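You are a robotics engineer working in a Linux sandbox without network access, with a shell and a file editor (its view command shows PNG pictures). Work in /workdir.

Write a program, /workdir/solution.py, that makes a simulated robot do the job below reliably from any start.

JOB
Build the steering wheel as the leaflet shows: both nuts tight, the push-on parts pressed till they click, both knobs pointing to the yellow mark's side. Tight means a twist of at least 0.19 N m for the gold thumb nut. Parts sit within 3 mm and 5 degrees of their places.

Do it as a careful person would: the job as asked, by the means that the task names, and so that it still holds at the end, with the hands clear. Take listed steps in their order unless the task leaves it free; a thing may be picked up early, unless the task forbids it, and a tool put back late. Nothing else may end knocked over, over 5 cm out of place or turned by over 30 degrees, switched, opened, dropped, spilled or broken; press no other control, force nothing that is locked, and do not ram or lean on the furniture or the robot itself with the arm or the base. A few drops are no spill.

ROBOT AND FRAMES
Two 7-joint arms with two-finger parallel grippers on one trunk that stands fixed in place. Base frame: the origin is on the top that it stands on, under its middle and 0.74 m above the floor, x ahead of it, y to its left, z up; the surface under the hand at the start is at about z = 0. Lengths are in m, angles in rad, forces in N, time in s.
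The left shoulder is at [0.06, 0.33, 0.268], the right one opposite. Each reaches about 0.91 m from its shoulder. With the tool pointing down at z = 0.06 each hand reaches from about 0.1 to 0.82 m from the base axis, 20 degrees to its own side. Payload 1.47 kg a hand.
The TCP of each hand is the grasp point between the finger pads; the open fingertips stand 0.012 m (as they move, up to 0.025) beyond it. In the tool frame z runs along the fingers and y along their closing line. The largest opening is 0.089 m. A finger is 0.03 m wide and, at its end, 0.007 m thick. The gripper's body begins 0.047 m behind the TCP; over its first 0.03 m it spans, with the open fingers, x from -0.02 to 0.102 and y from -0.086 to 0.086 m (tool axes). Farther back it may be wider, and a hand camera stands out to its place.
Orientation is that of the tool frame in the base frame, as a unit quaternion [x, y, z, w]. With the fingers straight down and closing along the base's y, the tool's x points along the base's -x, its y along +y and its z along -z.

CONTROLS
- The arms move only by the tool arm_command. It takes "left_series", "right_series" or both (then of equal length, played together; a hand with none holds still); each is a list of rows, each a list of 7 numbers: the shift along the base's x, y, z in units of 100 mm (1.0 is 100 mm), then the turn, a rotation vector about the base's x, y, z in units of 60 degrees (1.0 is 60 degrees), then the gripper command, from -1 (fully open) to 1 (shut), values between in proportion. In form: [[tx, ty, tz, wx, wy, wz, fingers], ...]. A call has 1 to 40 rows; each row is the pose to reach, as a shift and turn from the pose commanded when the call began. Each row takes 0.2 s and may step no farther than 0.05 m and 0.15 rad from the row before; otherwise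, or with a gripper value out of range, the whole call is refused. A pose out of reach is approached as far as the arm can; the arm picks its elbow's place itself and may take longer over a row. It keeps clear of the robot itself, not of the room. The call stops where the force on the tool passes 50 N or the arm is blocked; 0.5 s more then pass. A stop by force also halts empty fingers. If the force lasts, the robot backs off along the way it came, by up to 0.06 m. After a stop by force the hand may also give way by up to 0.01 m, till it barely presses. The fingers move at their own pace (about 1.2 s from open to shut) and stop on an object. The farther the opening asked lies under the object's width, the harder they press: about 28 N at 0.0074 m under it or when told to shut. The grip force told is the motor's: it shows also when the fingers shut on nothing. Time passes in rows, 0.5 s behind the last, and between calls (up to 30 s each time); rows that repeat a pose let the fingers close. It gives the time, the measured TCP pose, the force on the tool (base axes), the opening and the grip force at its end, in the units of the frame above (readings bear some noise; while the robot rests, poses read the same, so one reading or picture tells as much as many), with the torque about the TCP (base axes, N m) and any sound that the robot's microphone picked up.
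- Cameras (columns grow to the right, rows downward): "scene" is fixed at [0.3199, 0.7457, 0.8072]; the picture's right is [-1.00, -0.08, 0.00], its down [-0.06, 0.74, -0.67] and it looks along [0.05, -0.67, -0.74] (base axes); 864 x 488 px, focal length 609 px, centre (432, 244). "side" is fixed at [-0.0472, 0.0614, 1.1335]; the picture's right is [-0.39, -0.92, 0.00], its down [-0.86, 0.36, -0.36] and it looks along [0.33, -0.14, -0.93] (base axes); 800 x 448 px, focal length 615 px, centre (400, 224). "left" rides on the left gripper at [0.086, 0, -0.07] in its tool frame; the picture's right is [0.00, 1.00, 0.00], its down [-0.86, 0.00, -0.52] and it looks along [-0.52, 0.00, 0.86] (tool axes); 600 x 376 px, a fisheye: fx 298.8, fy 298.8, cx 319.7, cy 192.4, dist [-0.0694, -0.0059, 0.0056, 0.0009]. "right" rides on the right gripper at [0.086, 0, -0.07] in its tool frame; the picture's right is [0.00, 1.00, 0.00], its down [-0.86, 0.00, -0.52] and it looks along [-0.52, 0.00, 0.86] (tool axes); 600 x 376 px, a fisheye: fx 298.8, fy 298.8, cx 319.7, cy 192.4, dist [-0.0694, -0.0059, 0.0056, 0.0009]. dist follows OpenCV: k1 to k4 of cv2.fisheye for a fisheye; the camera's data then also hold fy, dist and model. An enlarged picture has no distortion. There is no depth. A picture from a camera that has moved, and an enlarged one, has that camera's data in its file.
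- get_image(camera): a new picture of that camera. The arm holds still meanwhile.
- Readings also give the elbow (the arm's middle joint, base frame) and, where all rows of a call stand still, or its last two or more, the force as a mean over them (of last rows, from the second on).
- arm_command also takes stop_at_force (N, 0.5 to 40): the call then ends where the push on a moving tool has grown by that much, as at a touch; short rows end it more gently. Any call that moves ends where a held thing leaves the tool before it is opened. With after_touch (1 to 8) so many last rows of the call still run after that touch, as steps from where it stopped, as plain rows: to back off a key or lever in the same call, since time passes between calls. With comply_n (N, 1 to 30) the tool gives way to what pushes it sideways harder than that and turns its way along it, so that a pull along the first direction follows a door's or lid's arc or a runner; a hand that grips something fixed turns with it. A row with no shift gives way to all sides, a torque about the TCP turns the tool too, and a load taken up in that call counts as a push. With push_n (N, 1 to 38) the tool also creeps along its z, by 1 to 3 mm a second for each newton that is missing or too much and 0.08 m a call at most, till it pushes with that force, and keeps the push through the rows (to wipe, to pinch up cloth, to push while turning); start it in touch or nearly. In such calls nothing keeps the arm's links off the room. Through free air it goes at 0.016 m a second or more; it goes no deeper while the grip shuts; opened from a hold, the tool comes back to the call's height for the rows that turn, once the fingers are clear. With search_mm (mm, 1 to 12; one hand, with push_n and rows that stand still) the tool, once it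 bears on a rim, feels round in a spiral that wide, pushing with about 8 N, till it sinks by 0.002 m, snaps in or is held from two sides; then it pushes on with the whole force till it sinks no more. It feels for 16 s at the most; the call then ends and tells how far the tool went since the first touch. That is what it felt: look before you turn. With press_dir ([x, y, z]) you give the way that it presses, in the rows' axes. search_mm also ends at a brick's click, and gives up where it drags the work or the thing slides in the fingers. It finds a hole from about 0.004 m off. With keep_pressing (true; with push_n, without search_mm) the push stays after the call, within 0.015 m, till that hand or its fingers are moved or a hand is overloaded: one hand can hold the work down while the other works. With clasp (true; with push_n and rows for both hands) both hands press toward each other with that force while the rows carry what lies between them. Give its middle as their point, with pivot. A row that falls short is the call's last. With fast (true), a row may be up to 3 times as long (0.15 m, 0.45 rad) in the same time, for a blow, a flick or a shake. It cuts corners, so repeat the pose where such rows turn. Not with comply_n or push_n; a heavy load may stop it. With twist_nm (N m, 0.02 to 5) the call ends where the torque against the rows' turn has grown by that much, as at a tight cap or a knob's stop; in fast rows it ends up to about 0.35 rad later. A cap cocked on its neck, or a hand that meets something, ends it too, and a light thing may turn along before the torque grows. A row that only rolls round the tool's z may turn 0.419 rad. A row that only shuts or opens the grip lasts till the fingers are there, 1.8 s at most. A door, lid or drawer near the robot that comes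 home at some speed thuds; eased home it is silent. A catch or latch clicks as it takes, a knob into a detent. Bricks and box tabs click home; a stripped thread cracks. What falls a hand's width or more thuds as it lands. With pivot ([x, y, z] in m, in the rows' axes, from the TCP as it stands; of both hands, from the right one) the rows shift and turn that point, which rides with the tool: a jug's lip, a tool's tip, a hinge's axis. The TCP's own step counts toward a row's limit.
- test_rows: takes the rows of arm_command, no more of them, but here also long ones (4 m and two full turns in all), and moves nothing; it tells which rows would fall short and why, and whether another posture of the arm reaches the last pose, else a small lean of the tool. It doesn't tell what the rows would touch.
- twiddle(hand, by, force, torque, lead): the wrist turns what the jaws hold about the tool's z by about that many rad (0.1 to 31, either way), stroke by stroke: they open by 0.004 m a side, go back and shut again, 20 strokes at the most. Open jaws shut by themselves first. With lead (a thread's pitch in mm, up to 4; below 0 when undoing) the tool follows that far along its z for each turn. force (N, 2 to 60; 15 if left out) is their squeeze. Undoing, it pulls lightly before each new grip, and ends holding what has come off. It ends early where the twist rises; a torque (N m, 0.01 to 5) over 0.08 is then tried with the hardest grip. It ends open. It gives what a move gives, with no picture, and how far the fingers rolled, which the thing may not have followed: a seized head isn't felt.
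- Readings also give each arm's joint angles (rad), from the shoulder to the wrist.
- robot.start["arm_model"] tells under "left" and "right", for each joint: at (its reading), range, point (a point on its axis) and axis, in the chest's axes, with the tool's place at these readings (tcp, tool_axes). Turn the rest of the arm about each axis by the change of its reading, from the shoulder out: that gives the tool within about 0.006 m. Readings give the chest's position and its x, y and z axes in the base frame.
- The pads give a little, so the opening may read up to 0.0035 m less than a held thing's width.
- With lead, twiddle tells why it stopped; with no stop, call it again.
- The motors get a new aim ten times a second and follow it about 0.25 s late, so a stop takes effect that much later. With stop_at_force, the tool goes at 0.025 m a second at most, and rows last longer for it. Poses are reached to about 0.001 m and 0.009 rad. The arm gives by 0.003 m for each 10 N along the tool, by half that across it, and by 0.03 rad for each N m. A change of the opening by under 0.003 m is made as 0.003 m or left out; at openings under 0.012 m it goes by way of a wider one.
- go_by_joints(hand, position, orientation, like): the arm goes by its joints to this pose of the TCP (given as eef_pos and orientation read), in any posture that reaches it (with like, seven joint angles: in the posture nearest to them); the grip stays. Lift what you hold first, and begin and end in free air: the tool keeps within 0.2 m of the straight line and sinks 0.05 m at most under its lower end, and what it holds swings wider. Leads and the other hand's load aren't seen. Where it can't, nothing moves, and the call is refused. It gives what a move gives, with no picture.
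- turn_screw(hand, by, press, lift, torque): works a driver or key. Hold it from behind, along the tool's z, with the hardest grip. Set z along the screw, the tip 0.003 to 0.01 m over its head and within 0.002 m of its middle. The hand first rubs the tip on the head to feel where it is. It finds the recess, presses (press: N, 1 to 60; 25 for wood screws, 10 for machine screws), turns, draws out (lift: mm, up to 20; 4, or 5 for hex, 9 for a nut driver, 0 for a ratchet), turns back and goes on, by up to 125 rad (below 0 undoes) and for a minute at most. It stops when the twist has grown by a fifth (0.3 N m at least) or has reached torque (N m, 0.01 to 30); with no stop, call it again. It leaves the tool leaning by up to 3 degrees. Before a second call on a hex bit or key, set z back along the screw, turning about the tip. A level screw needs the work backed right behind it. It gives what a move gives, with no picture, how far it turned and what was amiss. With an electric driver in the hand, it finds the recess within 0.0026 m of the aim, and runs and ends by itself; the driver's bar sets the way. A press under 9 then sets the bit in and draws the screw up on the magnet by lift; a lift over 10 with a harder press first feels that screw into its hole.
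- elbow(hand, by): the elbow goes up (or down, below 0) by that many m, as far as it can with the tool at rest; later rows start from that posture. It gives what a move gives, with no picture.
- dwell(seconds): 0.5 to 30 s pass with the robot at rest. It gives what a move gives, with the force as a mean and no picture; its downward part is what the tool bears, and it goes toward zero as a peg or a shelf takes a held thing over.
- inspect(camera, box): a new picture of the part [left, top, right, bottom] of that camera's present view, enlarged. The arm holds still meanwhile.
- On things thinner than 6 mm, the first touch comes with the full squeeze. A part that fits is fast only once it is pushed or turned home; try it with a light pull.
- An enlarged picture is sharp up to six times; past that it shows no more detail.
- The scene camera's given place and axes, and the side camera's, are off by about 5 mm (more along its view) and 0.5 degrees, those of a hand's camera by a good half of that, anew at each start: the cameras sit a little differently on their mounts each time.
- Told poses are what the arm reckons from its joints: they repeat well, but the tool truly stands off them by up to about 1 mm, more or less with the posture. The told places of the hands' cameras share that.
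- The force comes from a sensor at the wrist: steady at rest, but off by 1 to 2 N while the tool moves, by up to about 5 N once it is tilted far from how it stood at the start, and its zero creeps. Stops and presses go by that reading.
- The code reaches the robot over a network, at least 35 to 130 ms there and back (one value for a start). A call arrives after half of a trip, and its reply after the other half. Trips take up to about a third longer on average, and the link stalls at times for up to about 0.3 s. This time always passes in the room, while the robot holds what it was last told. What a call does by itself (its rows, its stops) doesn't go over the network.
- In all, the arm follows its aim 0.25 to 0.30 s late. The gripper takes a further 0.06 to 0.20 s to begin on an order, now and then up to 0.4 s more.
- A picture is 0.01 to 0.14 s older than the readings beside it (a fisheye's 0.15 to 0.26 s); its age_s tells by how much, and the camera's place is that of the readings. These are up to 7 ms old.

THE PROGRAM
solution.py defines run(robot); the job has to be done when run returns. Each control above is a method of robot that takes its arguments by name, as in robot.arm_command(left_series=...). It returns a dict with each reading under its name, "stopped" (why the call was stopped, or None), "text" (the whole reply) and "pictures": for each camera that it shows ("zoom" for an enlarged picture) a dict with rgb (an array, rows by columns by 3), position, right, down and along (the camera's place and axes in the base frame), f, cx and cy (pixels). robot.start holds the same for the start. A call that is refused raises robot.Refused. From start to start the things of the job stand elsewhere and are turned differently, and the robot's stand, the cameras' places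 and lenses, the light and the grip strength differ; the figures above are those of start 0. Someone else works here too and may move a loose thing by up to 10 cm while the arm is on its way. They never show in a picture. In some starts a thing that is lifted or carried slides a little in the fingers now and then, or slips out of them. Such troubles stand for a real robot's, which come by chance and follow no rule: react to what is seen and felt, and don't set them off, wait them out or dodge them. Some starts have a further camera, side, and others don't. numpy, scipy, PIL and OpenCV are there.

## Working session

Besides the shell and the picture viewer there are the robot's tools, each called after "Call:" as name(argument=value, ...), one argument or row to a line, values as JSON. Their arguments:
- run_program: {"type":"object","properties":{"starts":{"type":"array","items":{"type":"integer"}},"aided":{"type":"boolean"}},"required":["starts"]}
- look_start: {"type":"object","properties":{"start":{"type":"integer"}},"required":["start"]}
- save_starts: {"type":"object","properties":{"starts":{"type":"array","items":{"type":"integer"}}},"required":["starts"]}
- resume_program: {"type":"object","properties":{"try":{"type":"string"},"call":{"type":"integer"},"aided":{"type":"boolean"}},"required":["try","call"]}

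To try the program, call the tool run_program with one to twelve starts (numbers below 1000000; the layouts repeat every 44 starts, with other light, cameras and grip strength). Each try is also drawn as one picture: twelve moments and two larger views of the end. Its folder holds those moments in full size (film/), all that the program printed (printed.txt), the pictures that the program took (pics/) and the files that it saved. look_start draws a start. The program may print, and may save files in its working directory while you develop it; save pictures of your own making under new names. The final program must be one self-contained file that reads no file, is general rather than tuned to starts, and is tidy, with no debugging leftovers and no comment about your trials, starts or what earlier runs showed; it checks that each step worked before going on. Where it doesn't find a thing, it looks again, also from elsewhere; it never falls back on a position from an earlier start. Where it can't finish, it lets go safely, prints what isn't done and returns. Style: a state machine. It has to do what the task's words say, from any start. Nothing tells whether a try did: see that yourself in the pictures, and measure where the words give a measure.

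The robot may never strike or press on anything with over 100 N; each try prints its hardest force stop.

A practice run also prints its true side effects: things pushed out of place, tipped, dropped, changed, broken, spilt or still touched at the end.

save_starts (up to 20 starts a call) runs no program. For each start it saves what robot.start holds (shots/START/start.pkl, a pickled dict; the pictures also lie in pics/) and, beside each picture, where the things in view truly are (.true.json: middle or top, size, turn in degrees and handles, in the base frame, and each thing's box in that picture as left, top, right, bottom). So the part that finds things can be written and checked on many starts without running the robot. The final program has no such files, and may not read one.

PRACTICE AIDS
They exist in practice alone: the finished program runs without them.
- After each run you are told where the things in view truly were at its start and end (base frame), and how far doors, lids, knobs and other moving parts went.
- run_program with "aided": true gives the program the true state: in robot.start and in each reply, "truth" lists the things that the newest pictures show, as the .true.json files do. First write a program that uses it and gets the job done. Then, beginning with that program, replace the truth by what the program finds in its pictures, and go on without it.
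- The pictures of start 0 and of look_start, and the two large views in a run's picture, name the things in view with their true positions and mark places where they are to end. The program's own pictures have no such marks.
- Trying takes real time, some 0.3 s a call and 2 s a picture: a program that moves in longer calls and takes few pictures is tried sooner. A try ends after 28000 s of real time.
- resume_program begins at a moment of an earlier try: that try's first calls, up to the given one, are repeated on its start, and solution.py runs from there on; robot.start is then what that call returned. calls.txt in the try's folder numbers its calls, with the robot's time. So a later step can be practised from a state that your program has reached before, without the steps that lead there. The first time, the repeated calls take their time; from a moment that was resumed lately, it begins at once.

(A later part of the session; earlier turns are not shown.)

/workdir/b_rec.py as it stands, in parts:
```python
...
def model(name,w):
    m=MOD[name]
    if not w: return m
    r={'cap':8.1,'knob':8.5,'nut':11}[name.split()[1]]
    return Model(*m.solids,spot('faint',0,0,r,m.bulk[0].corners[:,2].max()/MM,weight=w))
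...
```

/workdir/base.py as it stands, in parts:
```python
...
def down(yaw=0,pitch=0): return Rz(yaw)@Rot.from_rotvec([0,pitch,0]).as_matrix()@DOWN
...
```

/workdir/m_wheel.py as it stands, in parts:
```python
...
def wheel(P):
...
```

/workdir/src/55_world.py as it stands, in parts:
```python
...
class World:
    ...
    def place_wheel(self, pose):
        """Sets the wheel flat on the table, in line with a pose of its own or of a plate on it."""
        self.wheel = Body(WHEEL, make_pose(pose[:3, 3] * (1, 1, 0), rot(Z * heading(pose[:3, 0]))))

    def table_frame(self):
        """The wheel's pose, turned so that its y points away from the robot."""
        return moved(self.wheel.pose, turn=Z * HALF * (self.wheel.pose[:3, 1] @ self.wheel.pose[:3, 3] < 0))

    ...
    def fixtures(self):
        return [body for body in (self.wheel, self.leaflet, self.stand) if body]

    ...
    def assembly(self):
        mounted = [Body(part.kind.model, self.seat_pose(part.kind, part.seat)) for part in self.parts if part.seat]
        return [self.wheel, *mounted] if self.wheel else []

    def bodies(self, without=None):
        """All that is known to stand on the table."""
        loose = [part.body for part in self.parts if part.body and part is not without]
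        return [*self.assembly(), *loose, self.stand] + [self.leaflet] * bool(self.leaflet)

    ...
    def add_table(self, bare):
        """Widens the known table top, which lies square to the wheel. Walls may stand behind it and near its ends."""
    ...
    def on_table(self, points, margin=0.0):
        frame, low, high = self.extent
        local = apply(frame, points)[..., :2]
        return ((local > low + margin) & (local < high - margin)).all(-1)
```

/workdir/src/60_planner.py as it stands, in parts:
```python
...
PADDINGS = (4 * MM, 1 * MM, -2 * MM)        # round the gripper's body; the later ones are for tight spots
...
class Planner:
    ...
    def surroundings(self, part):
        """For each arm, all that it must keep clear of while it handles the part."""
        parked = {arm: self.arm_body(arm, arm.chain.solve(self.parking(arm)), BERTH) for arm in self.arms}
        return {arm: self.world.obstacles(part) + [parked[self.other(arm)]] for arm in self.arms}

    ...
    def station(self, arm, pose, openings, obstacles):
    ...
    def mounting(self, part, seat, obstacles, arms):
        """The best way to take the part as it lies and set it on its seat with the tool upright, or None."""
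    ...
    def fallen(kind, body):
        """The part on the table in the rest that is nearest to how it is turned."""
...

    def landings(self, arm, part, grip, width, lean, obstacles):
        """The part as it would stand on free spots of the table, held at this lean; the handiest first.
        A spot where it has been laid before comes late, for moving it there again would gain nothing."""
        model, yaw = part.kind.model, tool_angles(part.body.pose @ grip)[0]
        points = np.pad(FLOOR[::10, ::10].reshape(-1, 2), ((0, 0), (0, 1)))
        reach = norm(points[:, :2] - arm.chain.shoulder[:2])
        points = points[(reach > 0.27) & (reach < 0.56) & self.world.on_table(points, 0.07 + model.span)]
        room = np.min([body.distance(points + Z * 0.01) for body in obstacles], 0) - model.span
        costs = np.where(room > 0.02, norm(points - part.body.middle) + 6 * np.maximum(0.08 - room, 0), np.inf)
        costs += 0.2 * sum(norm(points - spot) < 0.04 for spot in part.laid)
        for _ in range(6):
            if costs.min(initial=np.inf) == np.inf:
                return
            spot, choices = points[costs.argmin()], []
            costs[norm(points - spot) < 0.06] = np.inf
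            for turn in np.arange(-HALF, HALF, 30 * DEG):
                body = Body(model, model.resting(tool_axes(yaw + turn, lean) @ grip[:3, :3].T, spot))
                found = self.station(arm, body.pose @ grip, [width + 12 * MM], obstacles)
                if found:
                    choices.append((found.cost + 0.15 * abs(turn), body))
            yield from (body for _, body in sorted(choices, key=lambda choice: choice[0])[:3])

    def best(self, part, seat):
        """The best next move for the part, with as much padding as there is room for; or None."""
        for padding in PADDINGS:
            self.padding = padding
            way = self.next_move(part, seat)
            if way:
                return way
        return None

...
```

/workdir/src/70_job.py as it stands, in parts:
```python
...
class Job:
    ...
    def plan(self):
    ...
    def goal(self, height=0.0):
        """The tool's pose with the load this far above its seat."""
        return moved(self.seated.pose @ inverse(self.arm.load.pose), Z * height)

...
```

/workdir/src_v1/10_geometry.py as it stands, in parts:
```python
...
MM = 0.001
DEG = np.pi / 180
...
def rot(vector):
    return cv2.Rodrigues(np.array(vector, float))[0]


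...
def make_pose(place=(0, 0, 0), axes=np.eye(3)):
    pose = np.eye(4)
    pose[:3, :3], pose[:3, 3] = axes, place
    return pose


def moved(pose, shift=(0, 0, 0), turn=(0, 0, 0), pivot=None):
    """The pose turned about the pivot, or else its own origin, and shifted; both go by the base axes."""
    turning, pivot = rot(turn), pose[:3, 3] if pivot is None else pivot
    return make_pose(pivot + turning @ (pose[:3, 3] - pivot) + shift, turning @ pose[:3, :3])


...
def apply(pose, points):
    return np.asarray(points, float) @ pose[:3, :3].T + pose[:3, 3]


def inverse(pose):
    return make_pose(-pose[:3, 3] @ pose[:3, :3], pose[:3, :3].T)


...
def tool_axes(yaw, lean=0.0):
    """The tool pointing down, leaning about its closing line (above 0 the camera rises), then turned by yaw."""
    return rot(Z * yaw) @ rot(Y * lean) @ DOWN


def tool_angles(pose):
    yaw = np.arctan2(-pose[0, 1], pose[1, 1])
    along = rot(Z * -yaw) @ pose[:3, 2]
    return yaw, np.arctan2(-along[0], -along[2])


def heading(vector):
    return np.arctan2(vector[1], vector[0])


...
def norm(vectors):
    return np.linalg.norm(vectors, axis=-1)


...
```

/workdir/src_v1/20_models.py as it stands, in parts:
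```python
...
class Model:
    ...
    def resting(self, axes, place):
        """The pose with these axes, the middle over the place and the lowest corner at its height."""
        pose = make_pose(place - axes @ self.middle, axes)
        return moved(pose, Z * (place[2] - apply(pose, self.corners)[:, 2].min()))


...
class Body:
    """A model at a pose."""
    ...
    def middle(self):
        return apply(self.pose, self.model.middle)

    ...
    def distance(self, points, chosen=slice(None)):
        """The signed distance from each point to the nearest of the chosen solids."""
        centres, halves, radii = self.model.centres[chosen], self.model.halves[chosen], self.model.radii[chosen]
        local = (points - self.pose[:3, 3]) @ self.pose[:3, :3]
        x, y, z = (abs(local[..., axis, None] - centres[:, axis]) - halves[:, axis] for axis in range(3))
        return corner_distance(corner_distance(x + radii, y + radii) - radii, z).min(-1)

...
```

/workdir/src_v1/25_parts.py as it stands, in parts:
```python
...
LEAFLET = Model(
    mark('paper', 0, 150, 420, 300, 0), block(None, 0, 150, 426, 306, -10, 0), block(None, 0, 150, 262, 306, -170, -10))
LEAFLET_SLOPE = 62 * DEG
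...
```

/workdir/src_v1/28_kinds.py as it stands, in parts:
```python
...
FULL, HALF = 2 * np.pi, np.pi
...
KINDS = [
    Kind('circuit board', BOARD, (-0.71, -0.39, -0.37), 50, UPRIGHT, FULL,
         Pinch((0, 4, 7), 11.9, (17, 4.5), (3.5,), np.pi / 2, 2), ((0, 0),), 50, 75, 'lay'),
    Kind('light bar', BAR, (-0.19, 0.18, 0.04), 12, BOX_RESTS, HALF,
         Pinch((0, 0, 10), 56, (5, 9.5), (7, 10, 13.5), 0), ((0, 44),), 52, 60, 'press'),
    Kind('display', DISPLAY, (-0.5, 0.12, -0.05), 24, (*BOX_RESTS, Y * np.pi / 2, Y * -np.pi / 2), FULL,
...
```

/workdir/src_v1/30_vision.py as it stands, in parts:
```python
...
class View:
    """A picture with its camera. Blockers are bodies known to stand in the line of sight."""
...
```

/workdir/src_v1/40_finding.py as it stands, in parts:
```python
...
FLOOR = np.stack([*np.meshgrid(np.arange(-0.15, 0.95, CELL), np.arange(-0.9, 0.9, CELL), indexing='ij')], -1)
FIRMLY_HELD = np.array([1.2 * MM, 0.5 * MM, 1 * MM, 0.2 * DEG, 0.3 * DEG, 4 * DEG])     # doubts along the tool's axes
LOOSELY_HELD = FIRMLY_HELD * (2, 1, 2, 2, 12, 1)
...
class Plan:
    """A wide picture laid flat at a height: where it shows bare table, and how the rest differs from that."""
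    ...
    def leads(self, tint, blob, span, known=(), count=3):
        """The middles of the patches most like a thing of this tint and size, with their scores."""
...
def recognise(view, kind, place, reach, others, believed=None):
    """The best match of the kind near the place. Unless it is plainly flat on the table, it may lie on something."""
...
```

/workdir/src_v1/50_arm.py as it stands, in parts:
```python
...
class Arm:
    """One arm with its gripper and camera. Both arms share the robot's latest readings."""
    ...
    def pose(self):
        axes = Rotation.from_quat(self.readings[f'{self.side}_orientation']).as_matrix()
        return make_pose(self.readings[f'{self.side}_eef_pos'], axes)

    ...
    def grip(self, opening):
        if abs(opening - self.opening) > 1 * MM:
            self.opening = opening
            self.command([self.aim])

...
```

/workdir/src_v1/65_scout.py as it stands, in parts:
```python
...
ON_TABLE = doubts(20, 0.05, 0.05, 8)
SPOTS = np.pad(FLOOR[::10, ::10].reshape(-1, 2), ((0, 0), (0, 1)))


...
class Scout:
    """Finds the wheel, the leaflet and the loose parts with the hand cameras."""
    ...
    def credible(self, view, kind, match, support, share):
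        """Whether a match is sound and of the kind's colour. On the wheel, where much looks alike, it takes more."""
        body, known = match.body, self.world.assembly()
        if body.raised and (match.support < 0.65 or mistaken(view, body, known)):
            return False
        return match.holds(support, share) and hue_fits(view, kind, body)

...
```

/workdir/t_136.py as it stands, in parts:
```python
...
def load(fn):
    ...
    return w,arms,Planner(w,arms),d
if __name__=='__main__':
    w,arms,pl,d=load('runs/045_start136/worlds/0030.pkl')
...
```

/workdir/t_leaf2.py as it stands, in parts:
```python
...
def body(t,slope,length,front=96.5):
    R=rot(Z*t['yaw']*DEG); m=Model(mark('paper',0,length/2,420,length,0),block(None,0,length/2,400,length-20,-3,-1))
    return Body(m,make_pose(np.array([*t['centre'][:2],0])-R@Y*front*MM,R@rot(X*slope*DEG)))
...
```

View /workdir/v/m142b.png

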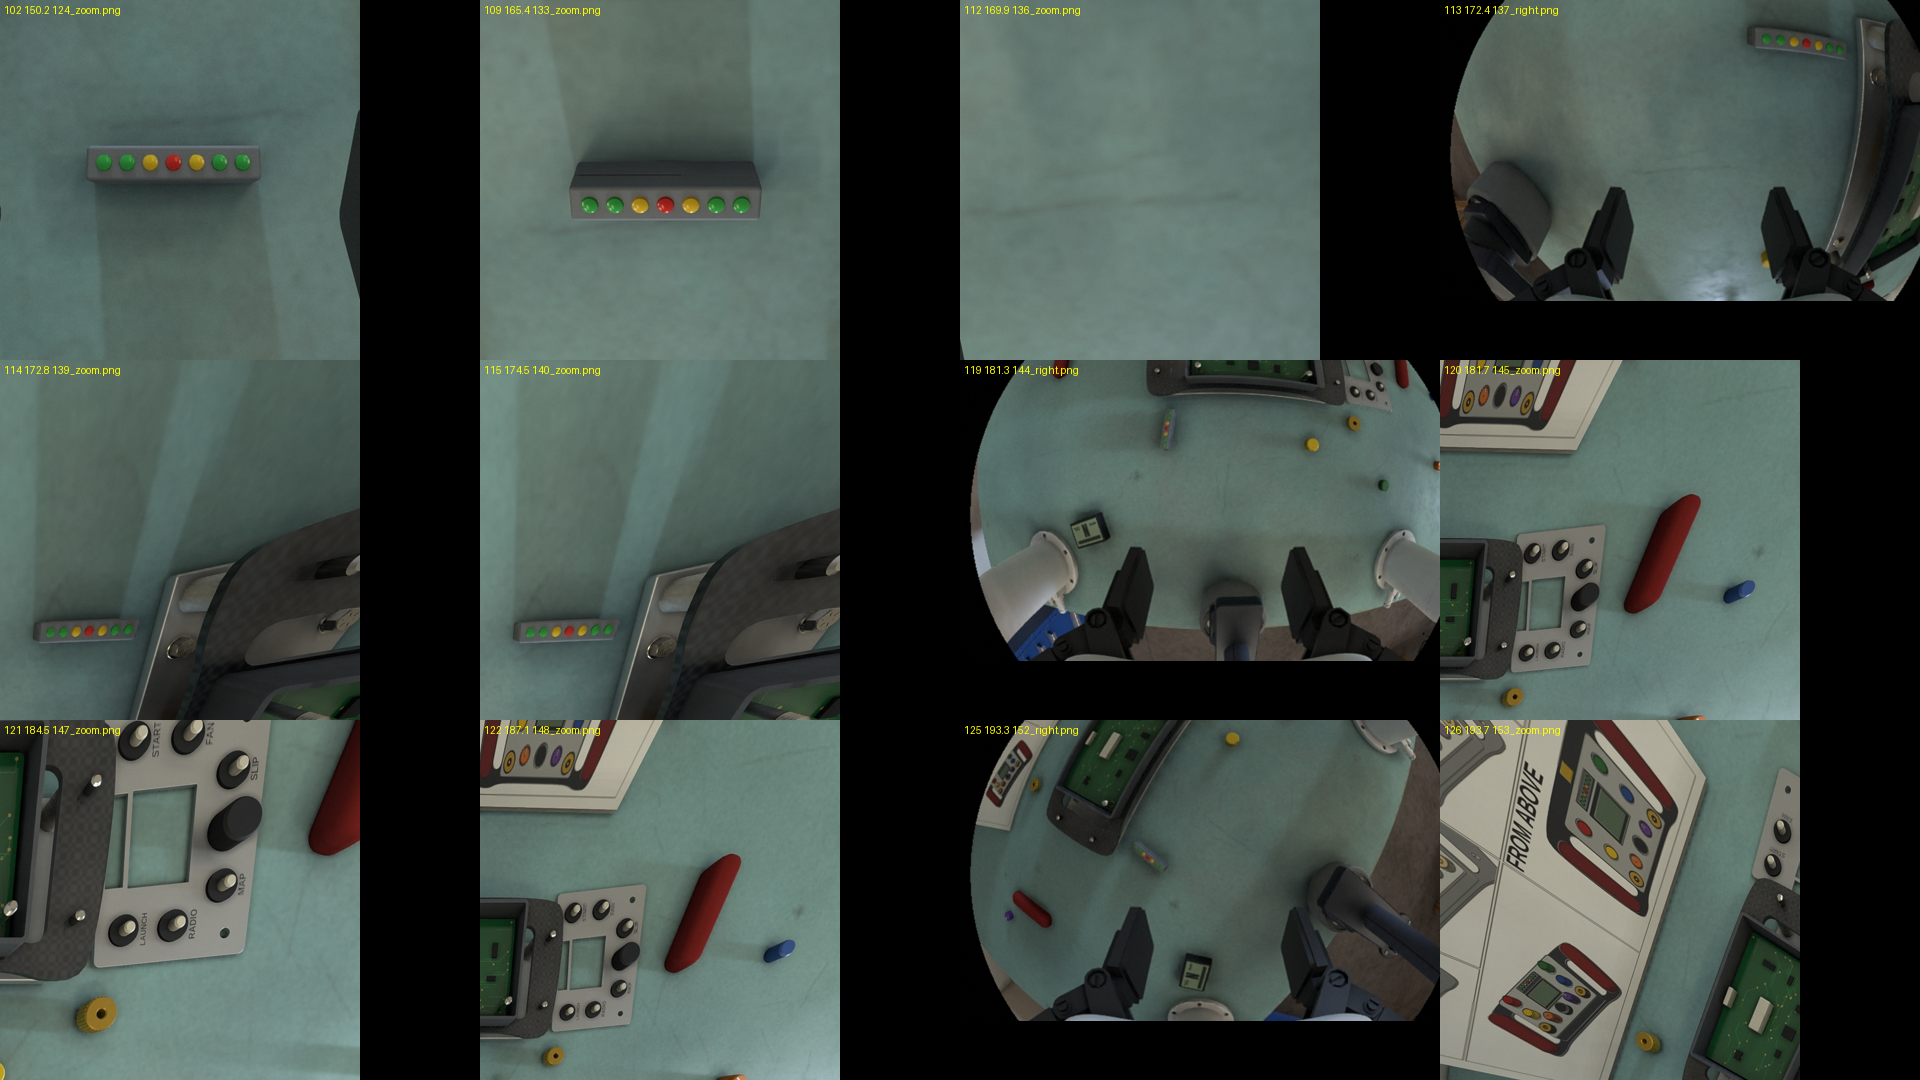

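```bash
cd /workdir; cat > t_136b.py <<'E'
from t_136 import *
import time
w,arms,pl,d=load('runs/045_start136/worlds/0030.pkl')
part=w.parts[0]; obs=pl.surroundings(part); model=part.kind.model
print('span',model.span)
points = np.pad(FLOOR[::10, ::10].reshape(-1, 2), ((0, 0), (0, 1)))
for arm in arms:
    reach = norm(points[:, :2] - arm.chain.shoulder[:2])
    P = points[(reach > 0.27) & (reach < 0.56) & w.on_table(points, 0.07 + model.span)]
    room = np.min([body.distance(P + Z * 0.01) for body in obs[arm]], 0) - model.span
    print(arm.side, (P[room>0.02,:2]*1e3).round().tolist())
for off in [(0,0),(2,0),(-2,0),(0,2),(0,-2)]:
    part.body=Body(model,model.resting(rot(Z*-57*DEG),np.array([.1+off[0]*MM,.15+off[1]*MM,0])))
    for pad in PADDINGS:
        pl.padding=pad; m=pl.mounting(part,(0,0),obs,arms); print(off,pad,m and (m.arm.side,m.cost))
    part.laid=[part.body.footing]*3
    t=time.time(); m=pl.best(part,(0,0)); print('   best',m.arm.side,m.cost,m.turn,m.goal[:3,3],time.time()-t)
E
python3 t_136b.py
cat > t_142.py <<'E'
from t_136 import *
import json,glob
from PIL import Image
w,arms,pl,d=load('runs/045_start142/worlds/0099.pkl')
def pic(fn):
    p=json.load(open(fn.replace('.png','.json'))); p['rgb']=np.asarray(Image.open(fn).convert('RGB')); return p
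kind=KINDS[1]; true=np.array([.269,.09,.006])
hue=None
if __name__=='__main__':
  for fn in sorted(glob.glob('runs/044_start142/pics/*_right.png')+glob.glob('runs/044_start142/pics/*_left.png')):
    n=int(fn.split('/')[-1][:3])
    if n==0: continue
    v=View(pic(fn),0.0,[w.stand],hue if 'right' in fn else None)
    try: plan=Plan(v,covered=w.fixtures())
    except Blocked: continue
    if 'right' in fn: hue=plan.table_hue
    near=norm(plan.points-true)<0.008
    if n<137 or not plan.seen[near].any(): continue
    known=[p.body for p in w.parts if p.body and p.kind is not kind]+w.assembly()[1:]
    small=[b for b in known if b.model.span<2*kind.model.span]
    f=lambda k,c: [(round(float(s),2),(m[:2]*1e3).round().tolist()) for s,m in plan.leads(kind.tint,kind.blob*MM,kind.model.span,k,c)]
    print(fn[-13:],'bare',plan.bare[near].mean().round(2),'tint',plan.tint[near].mean(0),'\n    small',f(small,3),'\n    all',f(known,4))
E
python3 t_142.py
```

```text
span 0.08956490285820669
left [[75.0, -150.0]]
right [[75.0, 150.0], [100.0, 150.0], [125.0, 125.0]]
(0, 0) 0.004 None
(0, 0) 0.001 None
(0, 0) -0.002 None
   best left 1.464597564441219 None [ 0.072 -0.148  0.031] 1.1310112476348877
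(2, 0) 0.004 None
(2, 0) 0.001 None
(2, 0) -0.002 None
   best left 1.460762873557056 None [ 0.072 -0.148  0.031] 0.9563894271850586
(-2, 0) 0.004 None
(-2, 0) 0.001 None
(-2, 0) -0.002 None
   best left 1.4683548414670535 None [ 0.072 -0.148  0.031] 0.6152465343475342
(0, 2) 0.004 None
(0, 2) 0.001 None
(0, 2) -0.002 None
   best left 1.4753180279198697 None [ 0.072 -0.148  0.031] 0.7979581356048584
(0, -2) 0.004 None
(0, -2) 0.001 None
(0, -2) -0.002 None
   best left 1.4538689222492311 None [ 0.072 -0.148  0.031] 0.720841646194458
137_right.png bare 0.12 tint [-0.272  0.293 -0.141] 
    small [(0.24, [328.0, 85.0]), (0.1, [326.0, 81.0])] 
    all [(0.24, [328.0, 85.0]), (0.1, [326.0, 81.0])]
144_right.png bare 0.0 tint [-0.191  0.302 -0.044] 
    small [(0.37, [-59.0, -260.0]), (0.28, [384.0, -263.0]), (0.27, [-70.0, 87.0])] 
    all [(0.37, [-59.0, -260.0]), (0.27, [-70.0, 87.0]), (0.14, [77.0, -274.0]), (0.13, [268.0, 88.0])]
152_right.png bare 0.0 tint [-0.119  0.305 -0.045] 
    small [(0.36, [-72.0, 215.0]), (0.32, [603.0, 63.0]), (0.26, [-66.0, -268.0])] 
    all [(0.36, [-72.0, 215.0]), (0.32, [603.0, 63.0]), (0.26, [-66.0, -268.0]), (0.2, [-59.0, -125.0])]
157_right.png bare 0.0 tint [-0.337  0.229 -0.058] 
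    small [(0.34, [446.0, -258.0]), (0.3, [465.0, -197.0]), (0.28, [-63.0, 183.0])] 
    all [(0.28, [-63.0, 183.0]), (0.28, [-59.0, -204.0]), (0.26, [-62.0, 265.0]), (0.24, [260.0, 636.0])]
173_right.png bare 0.0 tint [-0.134  0.223 -0.021] 
    small [(0.29, [448.0, -256.0]), (0.25, [467.0, -201.0]), (0.25, [386.0, -258.0])] 
    all [(0.16, [263.0, 93.0]), (0.11, [119.0, 305.0]), (0.09, [539.0, 121.0])]
229_right.png bare 0.0 tint [-0.138  0.152  0.08 ] 
    small [(0.34, [727.0, -205.0]), (0.3, [605.0, -130.0]), (0.25, [389.0, -263.0])] 
    all [(0.34, [727.0, -205.0]), (0.3, [605.0, -130.0]), (0.18, [264.0, 96.0]), (0.15, [597.0, -141.0])]
273_right.png bare 0.0 tint [-0.061  0.095  0.054] 
    small [(0.26, [360.0, -219.0]), (0.24, [474.0, -256.0]), (0.24, [466.0, -200.0])] 
    all [(0.18, [260.0, 96.0]), (0.11, [174.0, 17.0]), (0.08, [186.0, 12.0])]
315_right.png bare 0.0 tint [-0.132  0.113  0.091] 
    small [(0.28, [686.0, -180.0]), (0.26, [360.0, -218.0]), (0.25, [801.0, -247.0])] 
    all [(0.28, [686.0, -180.0]), (0.25, [801.0, -247.0]), (0.25, [594.0, -137.0]), (0.25, [800.0, -480.0])]
319_right.png bare 0.0 tint [-0.09   0.11   0.078] 
    small [(0.26, [466.0, -200.0]), (0.25, [360.0, -224.0]), (0.24, [474.0, -257.0])] 
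    all [(0.14, [413.0, -144.0]), (0.1, [185.0, -40.0]), (0.08, [467.0, -375.0])]
347_right.png bare 0.0 tint [-0.124  0.111  0.095] 
    small [(0.28, [594.0, -134.0]), (0.27, [685.0, -179.0]), (0.27, [801.0, -246.0])] 
    all [(0.28, [594.0, -134.0]), (0.27, [685.0, -179.0]), (0.27, [801.0, -246.0]), (0.25, [800.0, -487.0])]
353_right.png bare 0.0 tint [-0.09   0.111  0.082] 
    small [(0.26, [360.0, -225.0]), (0.26, [466.0, -201.0]), (0.25, [475.0, -256.0])] 
    all [(0.12, [411.0, -144.0]), (0.09, [201.0, -45.0])]
383_right.png bare 0.0 tint [-0.139  0.11   0.087] 
    small [(0.28, [684.0, -179.0]), (0.26, [594.0, -136.0]), (0.26, [360.0, -218.0])] 
    all [(0.28, [684.0, -179.0]), (0.26, [594.0, -136.0]), (0.26, [800.0, -485.0]), (0.25, [801.0, -248.0])]
389_right.png bare 0.0 tint [-0.091  0.108  0.073] 
    small [(0.27, [466.0, -201.0]), (0.26, [360.0, -225.0]), (0.24, [475.0, -257.0])] 
    all [(0.13, [189.0, -41.0]), (0.12, [411.0, -144.0]), (0.09, [458.0, -373.0])]
420_right.png bare 0.0 tint [-0.127  0.112  0.088] 
    small [(0.27, [684.0, -179.0]), (0.27, [594.0, -136.0]), (0.26, [466.0, -200.0])] 
    all [(0.27, [684.0, -179.0]), (0.27, [594.0, -136.0]), (0.25, [801.0, -246.0]), (0.24, [800.0, -486.0])]
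425_right.png bare 0.0 tint [-0.088  0.109  0.075] 
    small [(0.26, [466.0, -201.0]), (0.25, [360.0, -224.0]), (0.25, [475.0, -257.0])] 
    all [(0.14, [187.0, -41.0]), (0.13, [410.0, -144.0]), (0.09, [196.0, -44.0])]
455_right.png bare 0.0 tint [-0.122  0.115  0.079] 
    small [(0.27, [684.0, -179.0]), (0.27, [593.0, -137.0]), (0.26, [801.0, -246.0])] 
    all [(0.27, [684.0, -179.0]), (0.27, [593.0, -137.0]), (0.26, [801.0, -246.0]), (0.25, [800.0, -485.0])]
460_right.png bare 0.0 tint [-0.072  0.106  0.075] 
    small [(0.27, [466.0, -201.0]), (0.26, [360.0, -225.0]), (0.24, [474.0, -257.0])] 
    all [(0.12, [411.0, -144.0]), (0.12, [184.0, -38.0]), (0.08, [456.0, -373.0])]
486_right.png bare 0.0 tint [-0.117  0.232  0.031] 
    small [(0.29, [-66.0, 132.0]), (0.29, [-61.0, -228.0]), (0.28, [-54.0, -68.0])] 
    all [(0.29, [-66.0, 132.0]), (0.29, [-61.0, -228.0]), (0.28, [-54.0, -68.0]), (0.23, [798.0, -408.0])]
/491_left.png bare 0.38 tint [0.06  0.029 0.002] 
    small [(0.39, [614.0, 192.0]), (0.32, [376.0, 95.0]), (0.3, [400.0, 95.0])] 
    all [(0.39, [614.0, 192.0]), (0.32, [376.0, 95.0]), (0.3, [400.0, 95.0]), (0.3, [700.0, 644.0])]
496_right.png bare 0.0 tint [0.332 0.148 0.01 ] 
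    small [(0.27, [471.0, -215.0]), (0.22, [613.0, -219.0]), (0.21, [369.0, -258.0])] 
    all [(0.22, [613.0, -219.0]), (0.19, [786.0, -693.0]), (0.17, [798.0, -522.0]), (0.17, [798.0, -351.0])]
/502_left.png bare 0.94 tint [-0.286  0.054 -0.017] 
    small [(0.27, [799.0, 190.0]), (0.25, [797.0, 374.0]), (0.25, [799.0, 565.0])] 
    all [(0.27, [799.0, 190.0]), (0.25, [797.0, 374.0]), (0.25, [799.0, 565.0]), (0.25, [-67.0, 439.0])]
506_right.png bare 0.0 tint [-0.1    0.129  0.105] 
    small [(0.32, [354.0, -226.0]), (0.32, [390.0, -137.0]), (0.3, [388.0, -279.0])] 
    all [(0.32, [390.0, -137.0]), (0.25, [158.0, -678.0]), (0.25, [369.0, -137.0]), (0.21, [97.0, -685.0])]
512_right.png bare 0.0 tint [-0.132  0.23  -0.069] 
    small [(0.32, [455.0, -186.0]), (0.28, [360.0, -243.0]), (0.22, [-55.0, -211.0])] 
    all [(0.22, [-55.0, -211.0]), (0.21, [437.0, 248.0]), (0.17, [412.0, 422.0]), (0.17, [423.0, 399.0])]
/526_left.png bare 0.0 tint [-0.172  0.24  -0.073] 
    small [(0.27, [448.0, -263.0]), (0.26, [461.0, -203.0]), (0.26, [387.0, -271.0])] 
    all [(0.17, [263.0, 89.0]), (0.12, [119.0, 303.0]), (0.08, [502.0, 85.0])]
```

```bash
cd /workdir; cp -r src src_v2; nproc; python3 - <<'E'
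def sub(fn,a,b):
    s=open(fn).read(); assert s.count(a)==1,(fn,a); open(fn,'w').write(s.replace(a,b))
s=open('src/60_planner.py').read()
a=s.index("    def landings("); b=s.index("    def best(")
s=s[:a]+'''    def spots(self, arm, part, obstacles):
        """Free spots of the table for the part, the handiest first. Those come late where it fits only at some turns,
        that lie far out, or where it has been laid before."""
        span, reach = part.kind.model.span, norm((SPOTS - arm.chain.shoulder)[:, :2])
        room = np.min([body.distance(SPOTS + Z * 0.01) for body in obstacles], 0) - span
        possible = (room > 0.02 - span / 2) & (reach > 0.27) & (reach < 0.68) & self.world.on_table(SPOTS, 0.03 + span)
        handy = (room > 0.02) & (reach < 0.56) & self.world.on_table(SPOTS, 0.07 + span)
        costs = norm(SPOTS - part.body.middle) + 6 * np.maximum(0.08 - room, 0) + 0.3 * ~handy
        costs += 0.2 * sum(norm(SPOTS - spot) < 0.04 for spot in part.laid)
        while possible.any():
            spot = SPOTS[np.where(possible, costs, np.inf).argmin()]
            possible &= norm(SPOTS - spot) >= 0.06
            yield spot

    @staticmethod
    def lies_clear(body, obstacles):
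        """Whether the body keeps off all else where it lies and on its way down."""
        skin = apply(body.pose, body.model.skin[::1 + len(body.model.skin) // 300])
        return all(other.distance(np.vstack([skin, skin + Z * 0.04])).min() > 0.012
                   for other in obstacles if other.distance(body.middle) < body.model.span + 0.06)

    def landings(self, arm, part, grip, width, lean, obstacles):
        """The part as it would stand on free spots of the table, held at this lean."""
        model, yaw = part.kind.model, tool_angles(part.body.pose @ grip)[0]
        for spot in itertools.islice(self.spots(arm, part, obstacles), 9):
            choices = []
            for turn in np.arange(-HALF, HALF, 30 * DEG):
                body = Body(model, model.resting(tool_axes(yaw + turn, lean) @ grip[:3, :3].T, spot))
                if self.lies_clear(body, obstacles):
                    found = self.station(arm, body.pose @ grip, [width + 12 * MM], obstacles)
                    choices += [(found.cost + 0.15 * abs(turn), body)] if found else []
            yield from (body for _, body in sorted(choices, key=lambda choice: choice[0])[:3])

'''+s[b:]
open('src/60_planner.py','w').write(s)
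sub('src/65_scout.py',"SPOTS = np.pad(FLOOR[::10, ::10].reshape(-1, 2), ((0, 0), (0, 1)))\n","")
sub('src/40_finding.py',"FIRMLY_HELD = np.array(","SPOTS = np.pad(FLOOR[::10, ::10].reshape(-1, 2), ((0, 0), (0, 1)))\nFIRMLY_HELD = np.array(")
E
cat > t_dead.py <<'E'
import os; os.environ['OMP_NUM_THREADS']=os.environ['OPENBLAS_NUM_THREADS']='1'
import sys,glob,json,time,pickle,numpy as np
D=sys.argv[1]
exec(compile(''.join(open(f).read() for f in sorted(glob.glob(f'/workdir/{D}/[1-8]*.py'))),'sol','exec'))
cv2.setNumThreads(1)
N={'circuit board':'board','light bar':'light bar','display':'display','face plate':'face','thumb nut':'nut','orange knob':'orange','purple knob':'purple','red cap':'red button','yellow cap':'yellow','green cap':'green button','blue cap':'blue','hand grip':'grip'}
def truth(s):
    T={}
    for f in glob.glob(f'shots/{s}/**/*.true.json',recursive=True):
        t=json.load(open(f)); t=t if isinstance(t,list) else t.get('things',t.get('truth'))
        for x in t: T[(x['name'],tuple(np.round(x['centre'],2)))]=x
    return list(T.values())
def one(job):
    s,seed=job; rng=np.random.default_rng(s*100+seed); T=truth(s); w=World()
    g=lambda n:[t for t in T if n in t['name']]
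    if not g('wheel') or not g('leaflet'): return s,seed,'no truth'
    t=g('wheel')[0]; R=rot(Z*t['yaw']*DEG); w.place_wheel(make_pose(np.array(t['centre'])-R@Y*.002,R))
    t=g('leaflet')[0]; R=rot(Z*t['yaw']*DEG); A=R@rot(X*LEAFLET_SLOPE); w.leaflet=Body(LEAFLET,make_pose((np.array(t['centre'])-R@Y*.026-A@Y*.15)*(1,1,0),A))
    loc=apply(inverse(w.table_frame()),np.dstack([FLOOR,np.zeros(FLOOR.shape[:2])]))
    if abs(abs(heading(w.wheel.pose[:3,0]))-np.pi/2)<.1: bare=(FLOOR[...,0]>-.04)&(FLOOR[...,0]<.745)&(abs(loc[...,0])<.64)
    else: bare=(abs(loc[...,0])<.64)&(abs(loc[...,1])<.41)
    w.add_table(bare)
    for k in KINDS:
        for p,t in zip([p for p in w.parts if p.kind is k],g(N[k.name])):
            side=rot(X*np.pi/2*rng.choice([-1,1])) if k.name=='light bar' else np.eye(3)
            p.body=Body(k.model,k.model.resting(rot(Z*t['yaw']*DEG)@side,np.array(t['centre'])*(1,1,0)+np.r_[rng.normal(0,.002,2),0]))
    st=pickle.load(open(f'shots/{s}/start.pkl','rb'))
    class Rb: start=st; Refused=Exception
    arms=[Arm(Rb,dict(st),x) for x in('left','right')]; pl=Planner(w,arms); out=[]
    for p in w.parts[:4]:
        seat=p.kind.seats[0]
        if p.body is None: p.seat=seat; out.append('-'); continue
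        if seed:
            for _ in range(50):
                a=rng.uniform(0,FULL); b=p.body.moved(rng.uniform(.03,.1)*np.array([np.cos(a),np.sin(a),0]),Z*rng.normal(0,.3))
                sk=apply(b.pose,b.model.skin)
                if w.on_table(sk,.01).all() and min(o.distance(sk).min() for o in w.bodies(p))>.012: p.body=b; break
        n=0; t0=time.time(); at=(p.body.middle[:2]*1e3).round()
        while n<6:
            way=pl.best(p,seat)
            if not way or way.turn is not None: break
            p.body=pl.fallen(p.kind,Body(p.kind.model,way.goal@inverse(way.grip))).moved(np.r_[rng.normal(0,.0015,2),0]); p.laid.append(p.body.footing); n+=1
        out.append(f"{p.kind.name[:5]} {n}"+(f' NONE{at}' if not way else f' LOOP{at}' if n==6 else '')+(f' {time.time()-t0:.0f}s' if time.time()-t0>8 else ''))
        p.body=None; p.seat=seat
    return s,seed,' | '.join(out)
if __name__=='__main__':
    from multiprocessing import Pool
    jobs=[(s,k) for k in eval(sys.argv[2]) for s in range(34)]
    with Pool(os.cpu_count()) as P:
        for r in P.imap(one,jobs): print(*r,flush=True)
E
(timeout 240 python3 t_dead.py src "[0,1]" > o_new.txt 2>&1; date) ; cat o_new.txt
```

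```text
2
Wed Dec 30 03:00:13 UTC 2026
0 0 circu 0 | light 2 | displ 1 | face  0
1 0 circu 1 | light 1 | displ 0 | face  0
2 0 circu 1 | light 1 | displ 0 | face  0
3 0 circu 0 | light 1 | displ 0 | face  0
4 0 circu 1 | light 1 | displ 0 | face  0
5 0 no truth
6 0 circu 0 | light 2 | displ 0 | face  0
7 0 circu 1 | light 2 | displ 0 | face  0
8 0 circu 1 | light 0 NONE[732. 304.] | displ 0 | face  0
9 0 circu 0 | light 2 | displ 1 | face  0
10 0 circu 0 | light 2 | displ 1 | face  0
11 0 circu 0 | light 2 | displ 0 | face  0
12 0 circu 0 | light 1 | displ 1 | face  0
13 0 circu 0 | light 1 | displ 1 | face  0
14 0 circu 0 | light 1 | displ 1 | face  0
15 0 circu 0 | light 2 | displ 0 | face  0
16 0 circu 0 | light 1 | displ 0 | face  0
17 0 circu 0 | light 1 | displ 0 | face  0
18 0 circu 0 | light 2 | displ 0 | face  0
19 0 circu 0 | light 1 | displ 0 | face  0
20 0 circu 0 | light 1 | displ 0 | face  0
21 0 circu 0 | light 2 | displ 0 | face  1
22 0 circu 0 | light 2 | displ 0 | face  0
23 0 circu 0 | light 1 | displ 0 | face  0
24 0 circu 0 | light 1 | displ 0 | face  0
25 0 circu 0 | light 1 | displ 1 | face  0
26 0 circu 0 | light 1 | displ 0 | face  0
27 0 circu 0 | light 2 | displ 1 | face  0
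28 0 circu 1 | light 1 | displ 0 | face  0
29 0 circu 0 | light 2 | displ 1 | face  0
30 0 circu 0 | light 1 | displ 0 | face  0
31 0 circu 0 | light 1 | displ 0 | face  0
32 0 circu 0 | light 1 | displ 0 | face  0
33 0 circu 0 | light 2 | displ 0 | face  0
0 1 circu 0 | light 2 | displ 1 | face  0
1 1 circu 0 | light 1 | displ 0 | face  0
2 1 circu 1 | light 1 | displ 0 | face  0
3 1 circu 0 | light 2 | displ 0 | face  0
4 1 circu 1 | light 1 | displ 0 | face  0
5 1 no truth
6 1 circu 0 | light 1 | displ 0 | face  0
7 1 circu 1 | light 1 | displ 0 | face  0
8 1 circu 1 | light 2 | displ 0 | face  0
9 1 circu 0 | light 1 | displ 1 | face  0
10 1 circu 0 | light 2 | displ 1 | face  0
11 1 circu 0 | light 2 | displ 0 | face  0
12 1 circu 0 | light 2 | displ 0 | face  0
13 1 circu 0 | light 2 | displ 0 | face  0
14 1 circu 0 | light 1 | displ 0 | face  0
15 1 circu 0 | light 1 | displ 0 | face  0
16 1 circu 0 | light 1 | displ 0 | face  0
17 1 circu 0 | light 2 | displ 0 | face  0
18 1 circu 0 | light 2 | displ 0 | face  0
19 1 circu 0 | light 1 | displ 0 | face  0
20 1 circu 0 | light 1 | displ 0 | face  1
21 1 circu 0 | light 1 | displ 0 | face  0
22 1 circu 0 | light 1 | displ 0 | face  0
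23 1 circu 0 | light 2 | displ 0 | face  0
24 1 circu 0 | light 2 | displ 0 | face  1
25 1 circu 0 | light 2 | displ 1 | face  0
26 1 circu 0 | light 1 | displ 1 | face  0
27 1 circu 0 | light 1 | displ 1 | face  0
28 1 circu 1 | light 1 | displ 0 | face  0
29 1 circu 0 | light 2 | displ 1 | face  0
30 1 circu 0 | light 1 | displ 0 | face  0
31 1 circu 0 | light 1 | displ 1 | face  0
32 1 circu 0 | light 1 | displ 0 | face  0
33 1 circu 0 | light 2 | displ 0 | face  0
```

```bash
cd /workdir; cat > t_136c.py <<'E'
from t_136 import *
import time
w,arms,pl,d=load('runs/045_start136/worlds/0030.pkl')
part=w.parts[0]
for k in range(4):
    t=time.time(); m=pl.best(part,(0,0)); print('   best',m.arm.side,m.cost,m.turn,m.goal[:3,3],time.time()-t)
    if m.turn is not None: break
    part.body=pl.fallen(part.kind,Body(part.kind.model,m.goal@inverse(m.grip))).moved((.002,-.002,0)); part.laid.append(part.body.footing)
E
python3 t_136c.py
cat > t_142b.py <<'E'
from t_142 import *
sc=Scout(w,pl); w.parts[1].body=None
hue=Plan(View(pic('runs/044_start142/pics/144_right.png'),0.0,[w.stand]),covered=w.fixtures()).table_hue
calls=[l.split() for l in open('runs/044_start142/calls.txt')]
pc=[int(c[0]) for c in calls if c and c[-1] in('inspect','get_image')]
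pics=[p for p in sorted(glob.glob('runs/044_start142/pics/*.png'),key=lambda p:int(p.split('/')[-1].split('_')[0])) if '/000' not in p]
P=dict(zip(pc,pics))
for c in (144,145,172,176,177,180,186,200,209,212,233,236):
    v=View(pic(P[c]),0.0,[],hue); place=v.eye+v.axes[2]*(0.006-v.eye[2])/v.axes[2,2]
    m=recognise(v,kind,place*(1,1,0),max(.7*kind.model.span,.018),w.bodies())
    print(c,'su%.2f sh%.2f ev%.0f'%(m.support,m.share,m.evidence*1e3),(m.body.middle*1e3).round(),'tilt%.0f'%(m.body.tilt/DEG),'raised',m.body.raised,'cred',sc.credible(v,kind,m,.6,.55), 'plate dist %.1f'%(w.parts[3].body.distance(apply(m.body.pose,m.body.model.skin)).min()*1e3))
E
python3 t_142b.py; sed -n 97,101p src/20_models.py
```

```text
   best left 1.5570584716481295 None [0.336 0.279 0.032] 0.5415084362030029
   best left 1.3495773877376351 0.0 [ 0.33  -0.074  0.078] 0.03744077682495117
144 su0.00 sh0.00 ev0 [434. -19.  10.] tilt0 raised False cred False plate dist 146.5
145 su0.00 sh0.00 ev0 [434. -19.  10.] tilt0 raised False cred False plate dist 146.5
172 su0.00 sh0.48 ev-74 [ 538. -173.    6.] tilt90 raised False cred False plate dist 20.2
176 su0.00 sh0.00 ev0 [ 560. -115.   10.] tilt0 raised False cred False plate dist 67.5
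177 su0.00 sh0.00 ev0 [ 560. -115.   10.] tilt0 raised False cred False plate dist 67.5
180 su0.56 sh0.11 ev1 [ 447. -212.    6.] tilt90 raised False cred False plate dist -0.5
186 su0.69 sh0.50 ev27 [ 345. -215.    6.] tilt90 raised False cred False plate dist -0.5
200 su0.00 sh0.00 ev0 [ 380. -232.   10.] tilt0 raised False cred False plate dist -1.2
209 su0.56 sh0.65 ev15 [ 462. -186.    6.] tilt90 raised False cred False plate dist -0.4
212 su0.58 sh0.60 ev19 [ 461. -188.    6.] tilt90 raised False cred False plate dist -0.4
233 su0.60 sh0.33 ev10 [ 449. -203.    6.] tilt90 raised False cred False plate dist -0.4
236 su0.00 sh0.00 ev0 [ 445. -128.   10.] tilt0 raised False cred False plate dist 36.9

    @property
    def raised(self):
        """Whether it lies on something else than the table."""
        return self.footing[2] > 3 * MM
```

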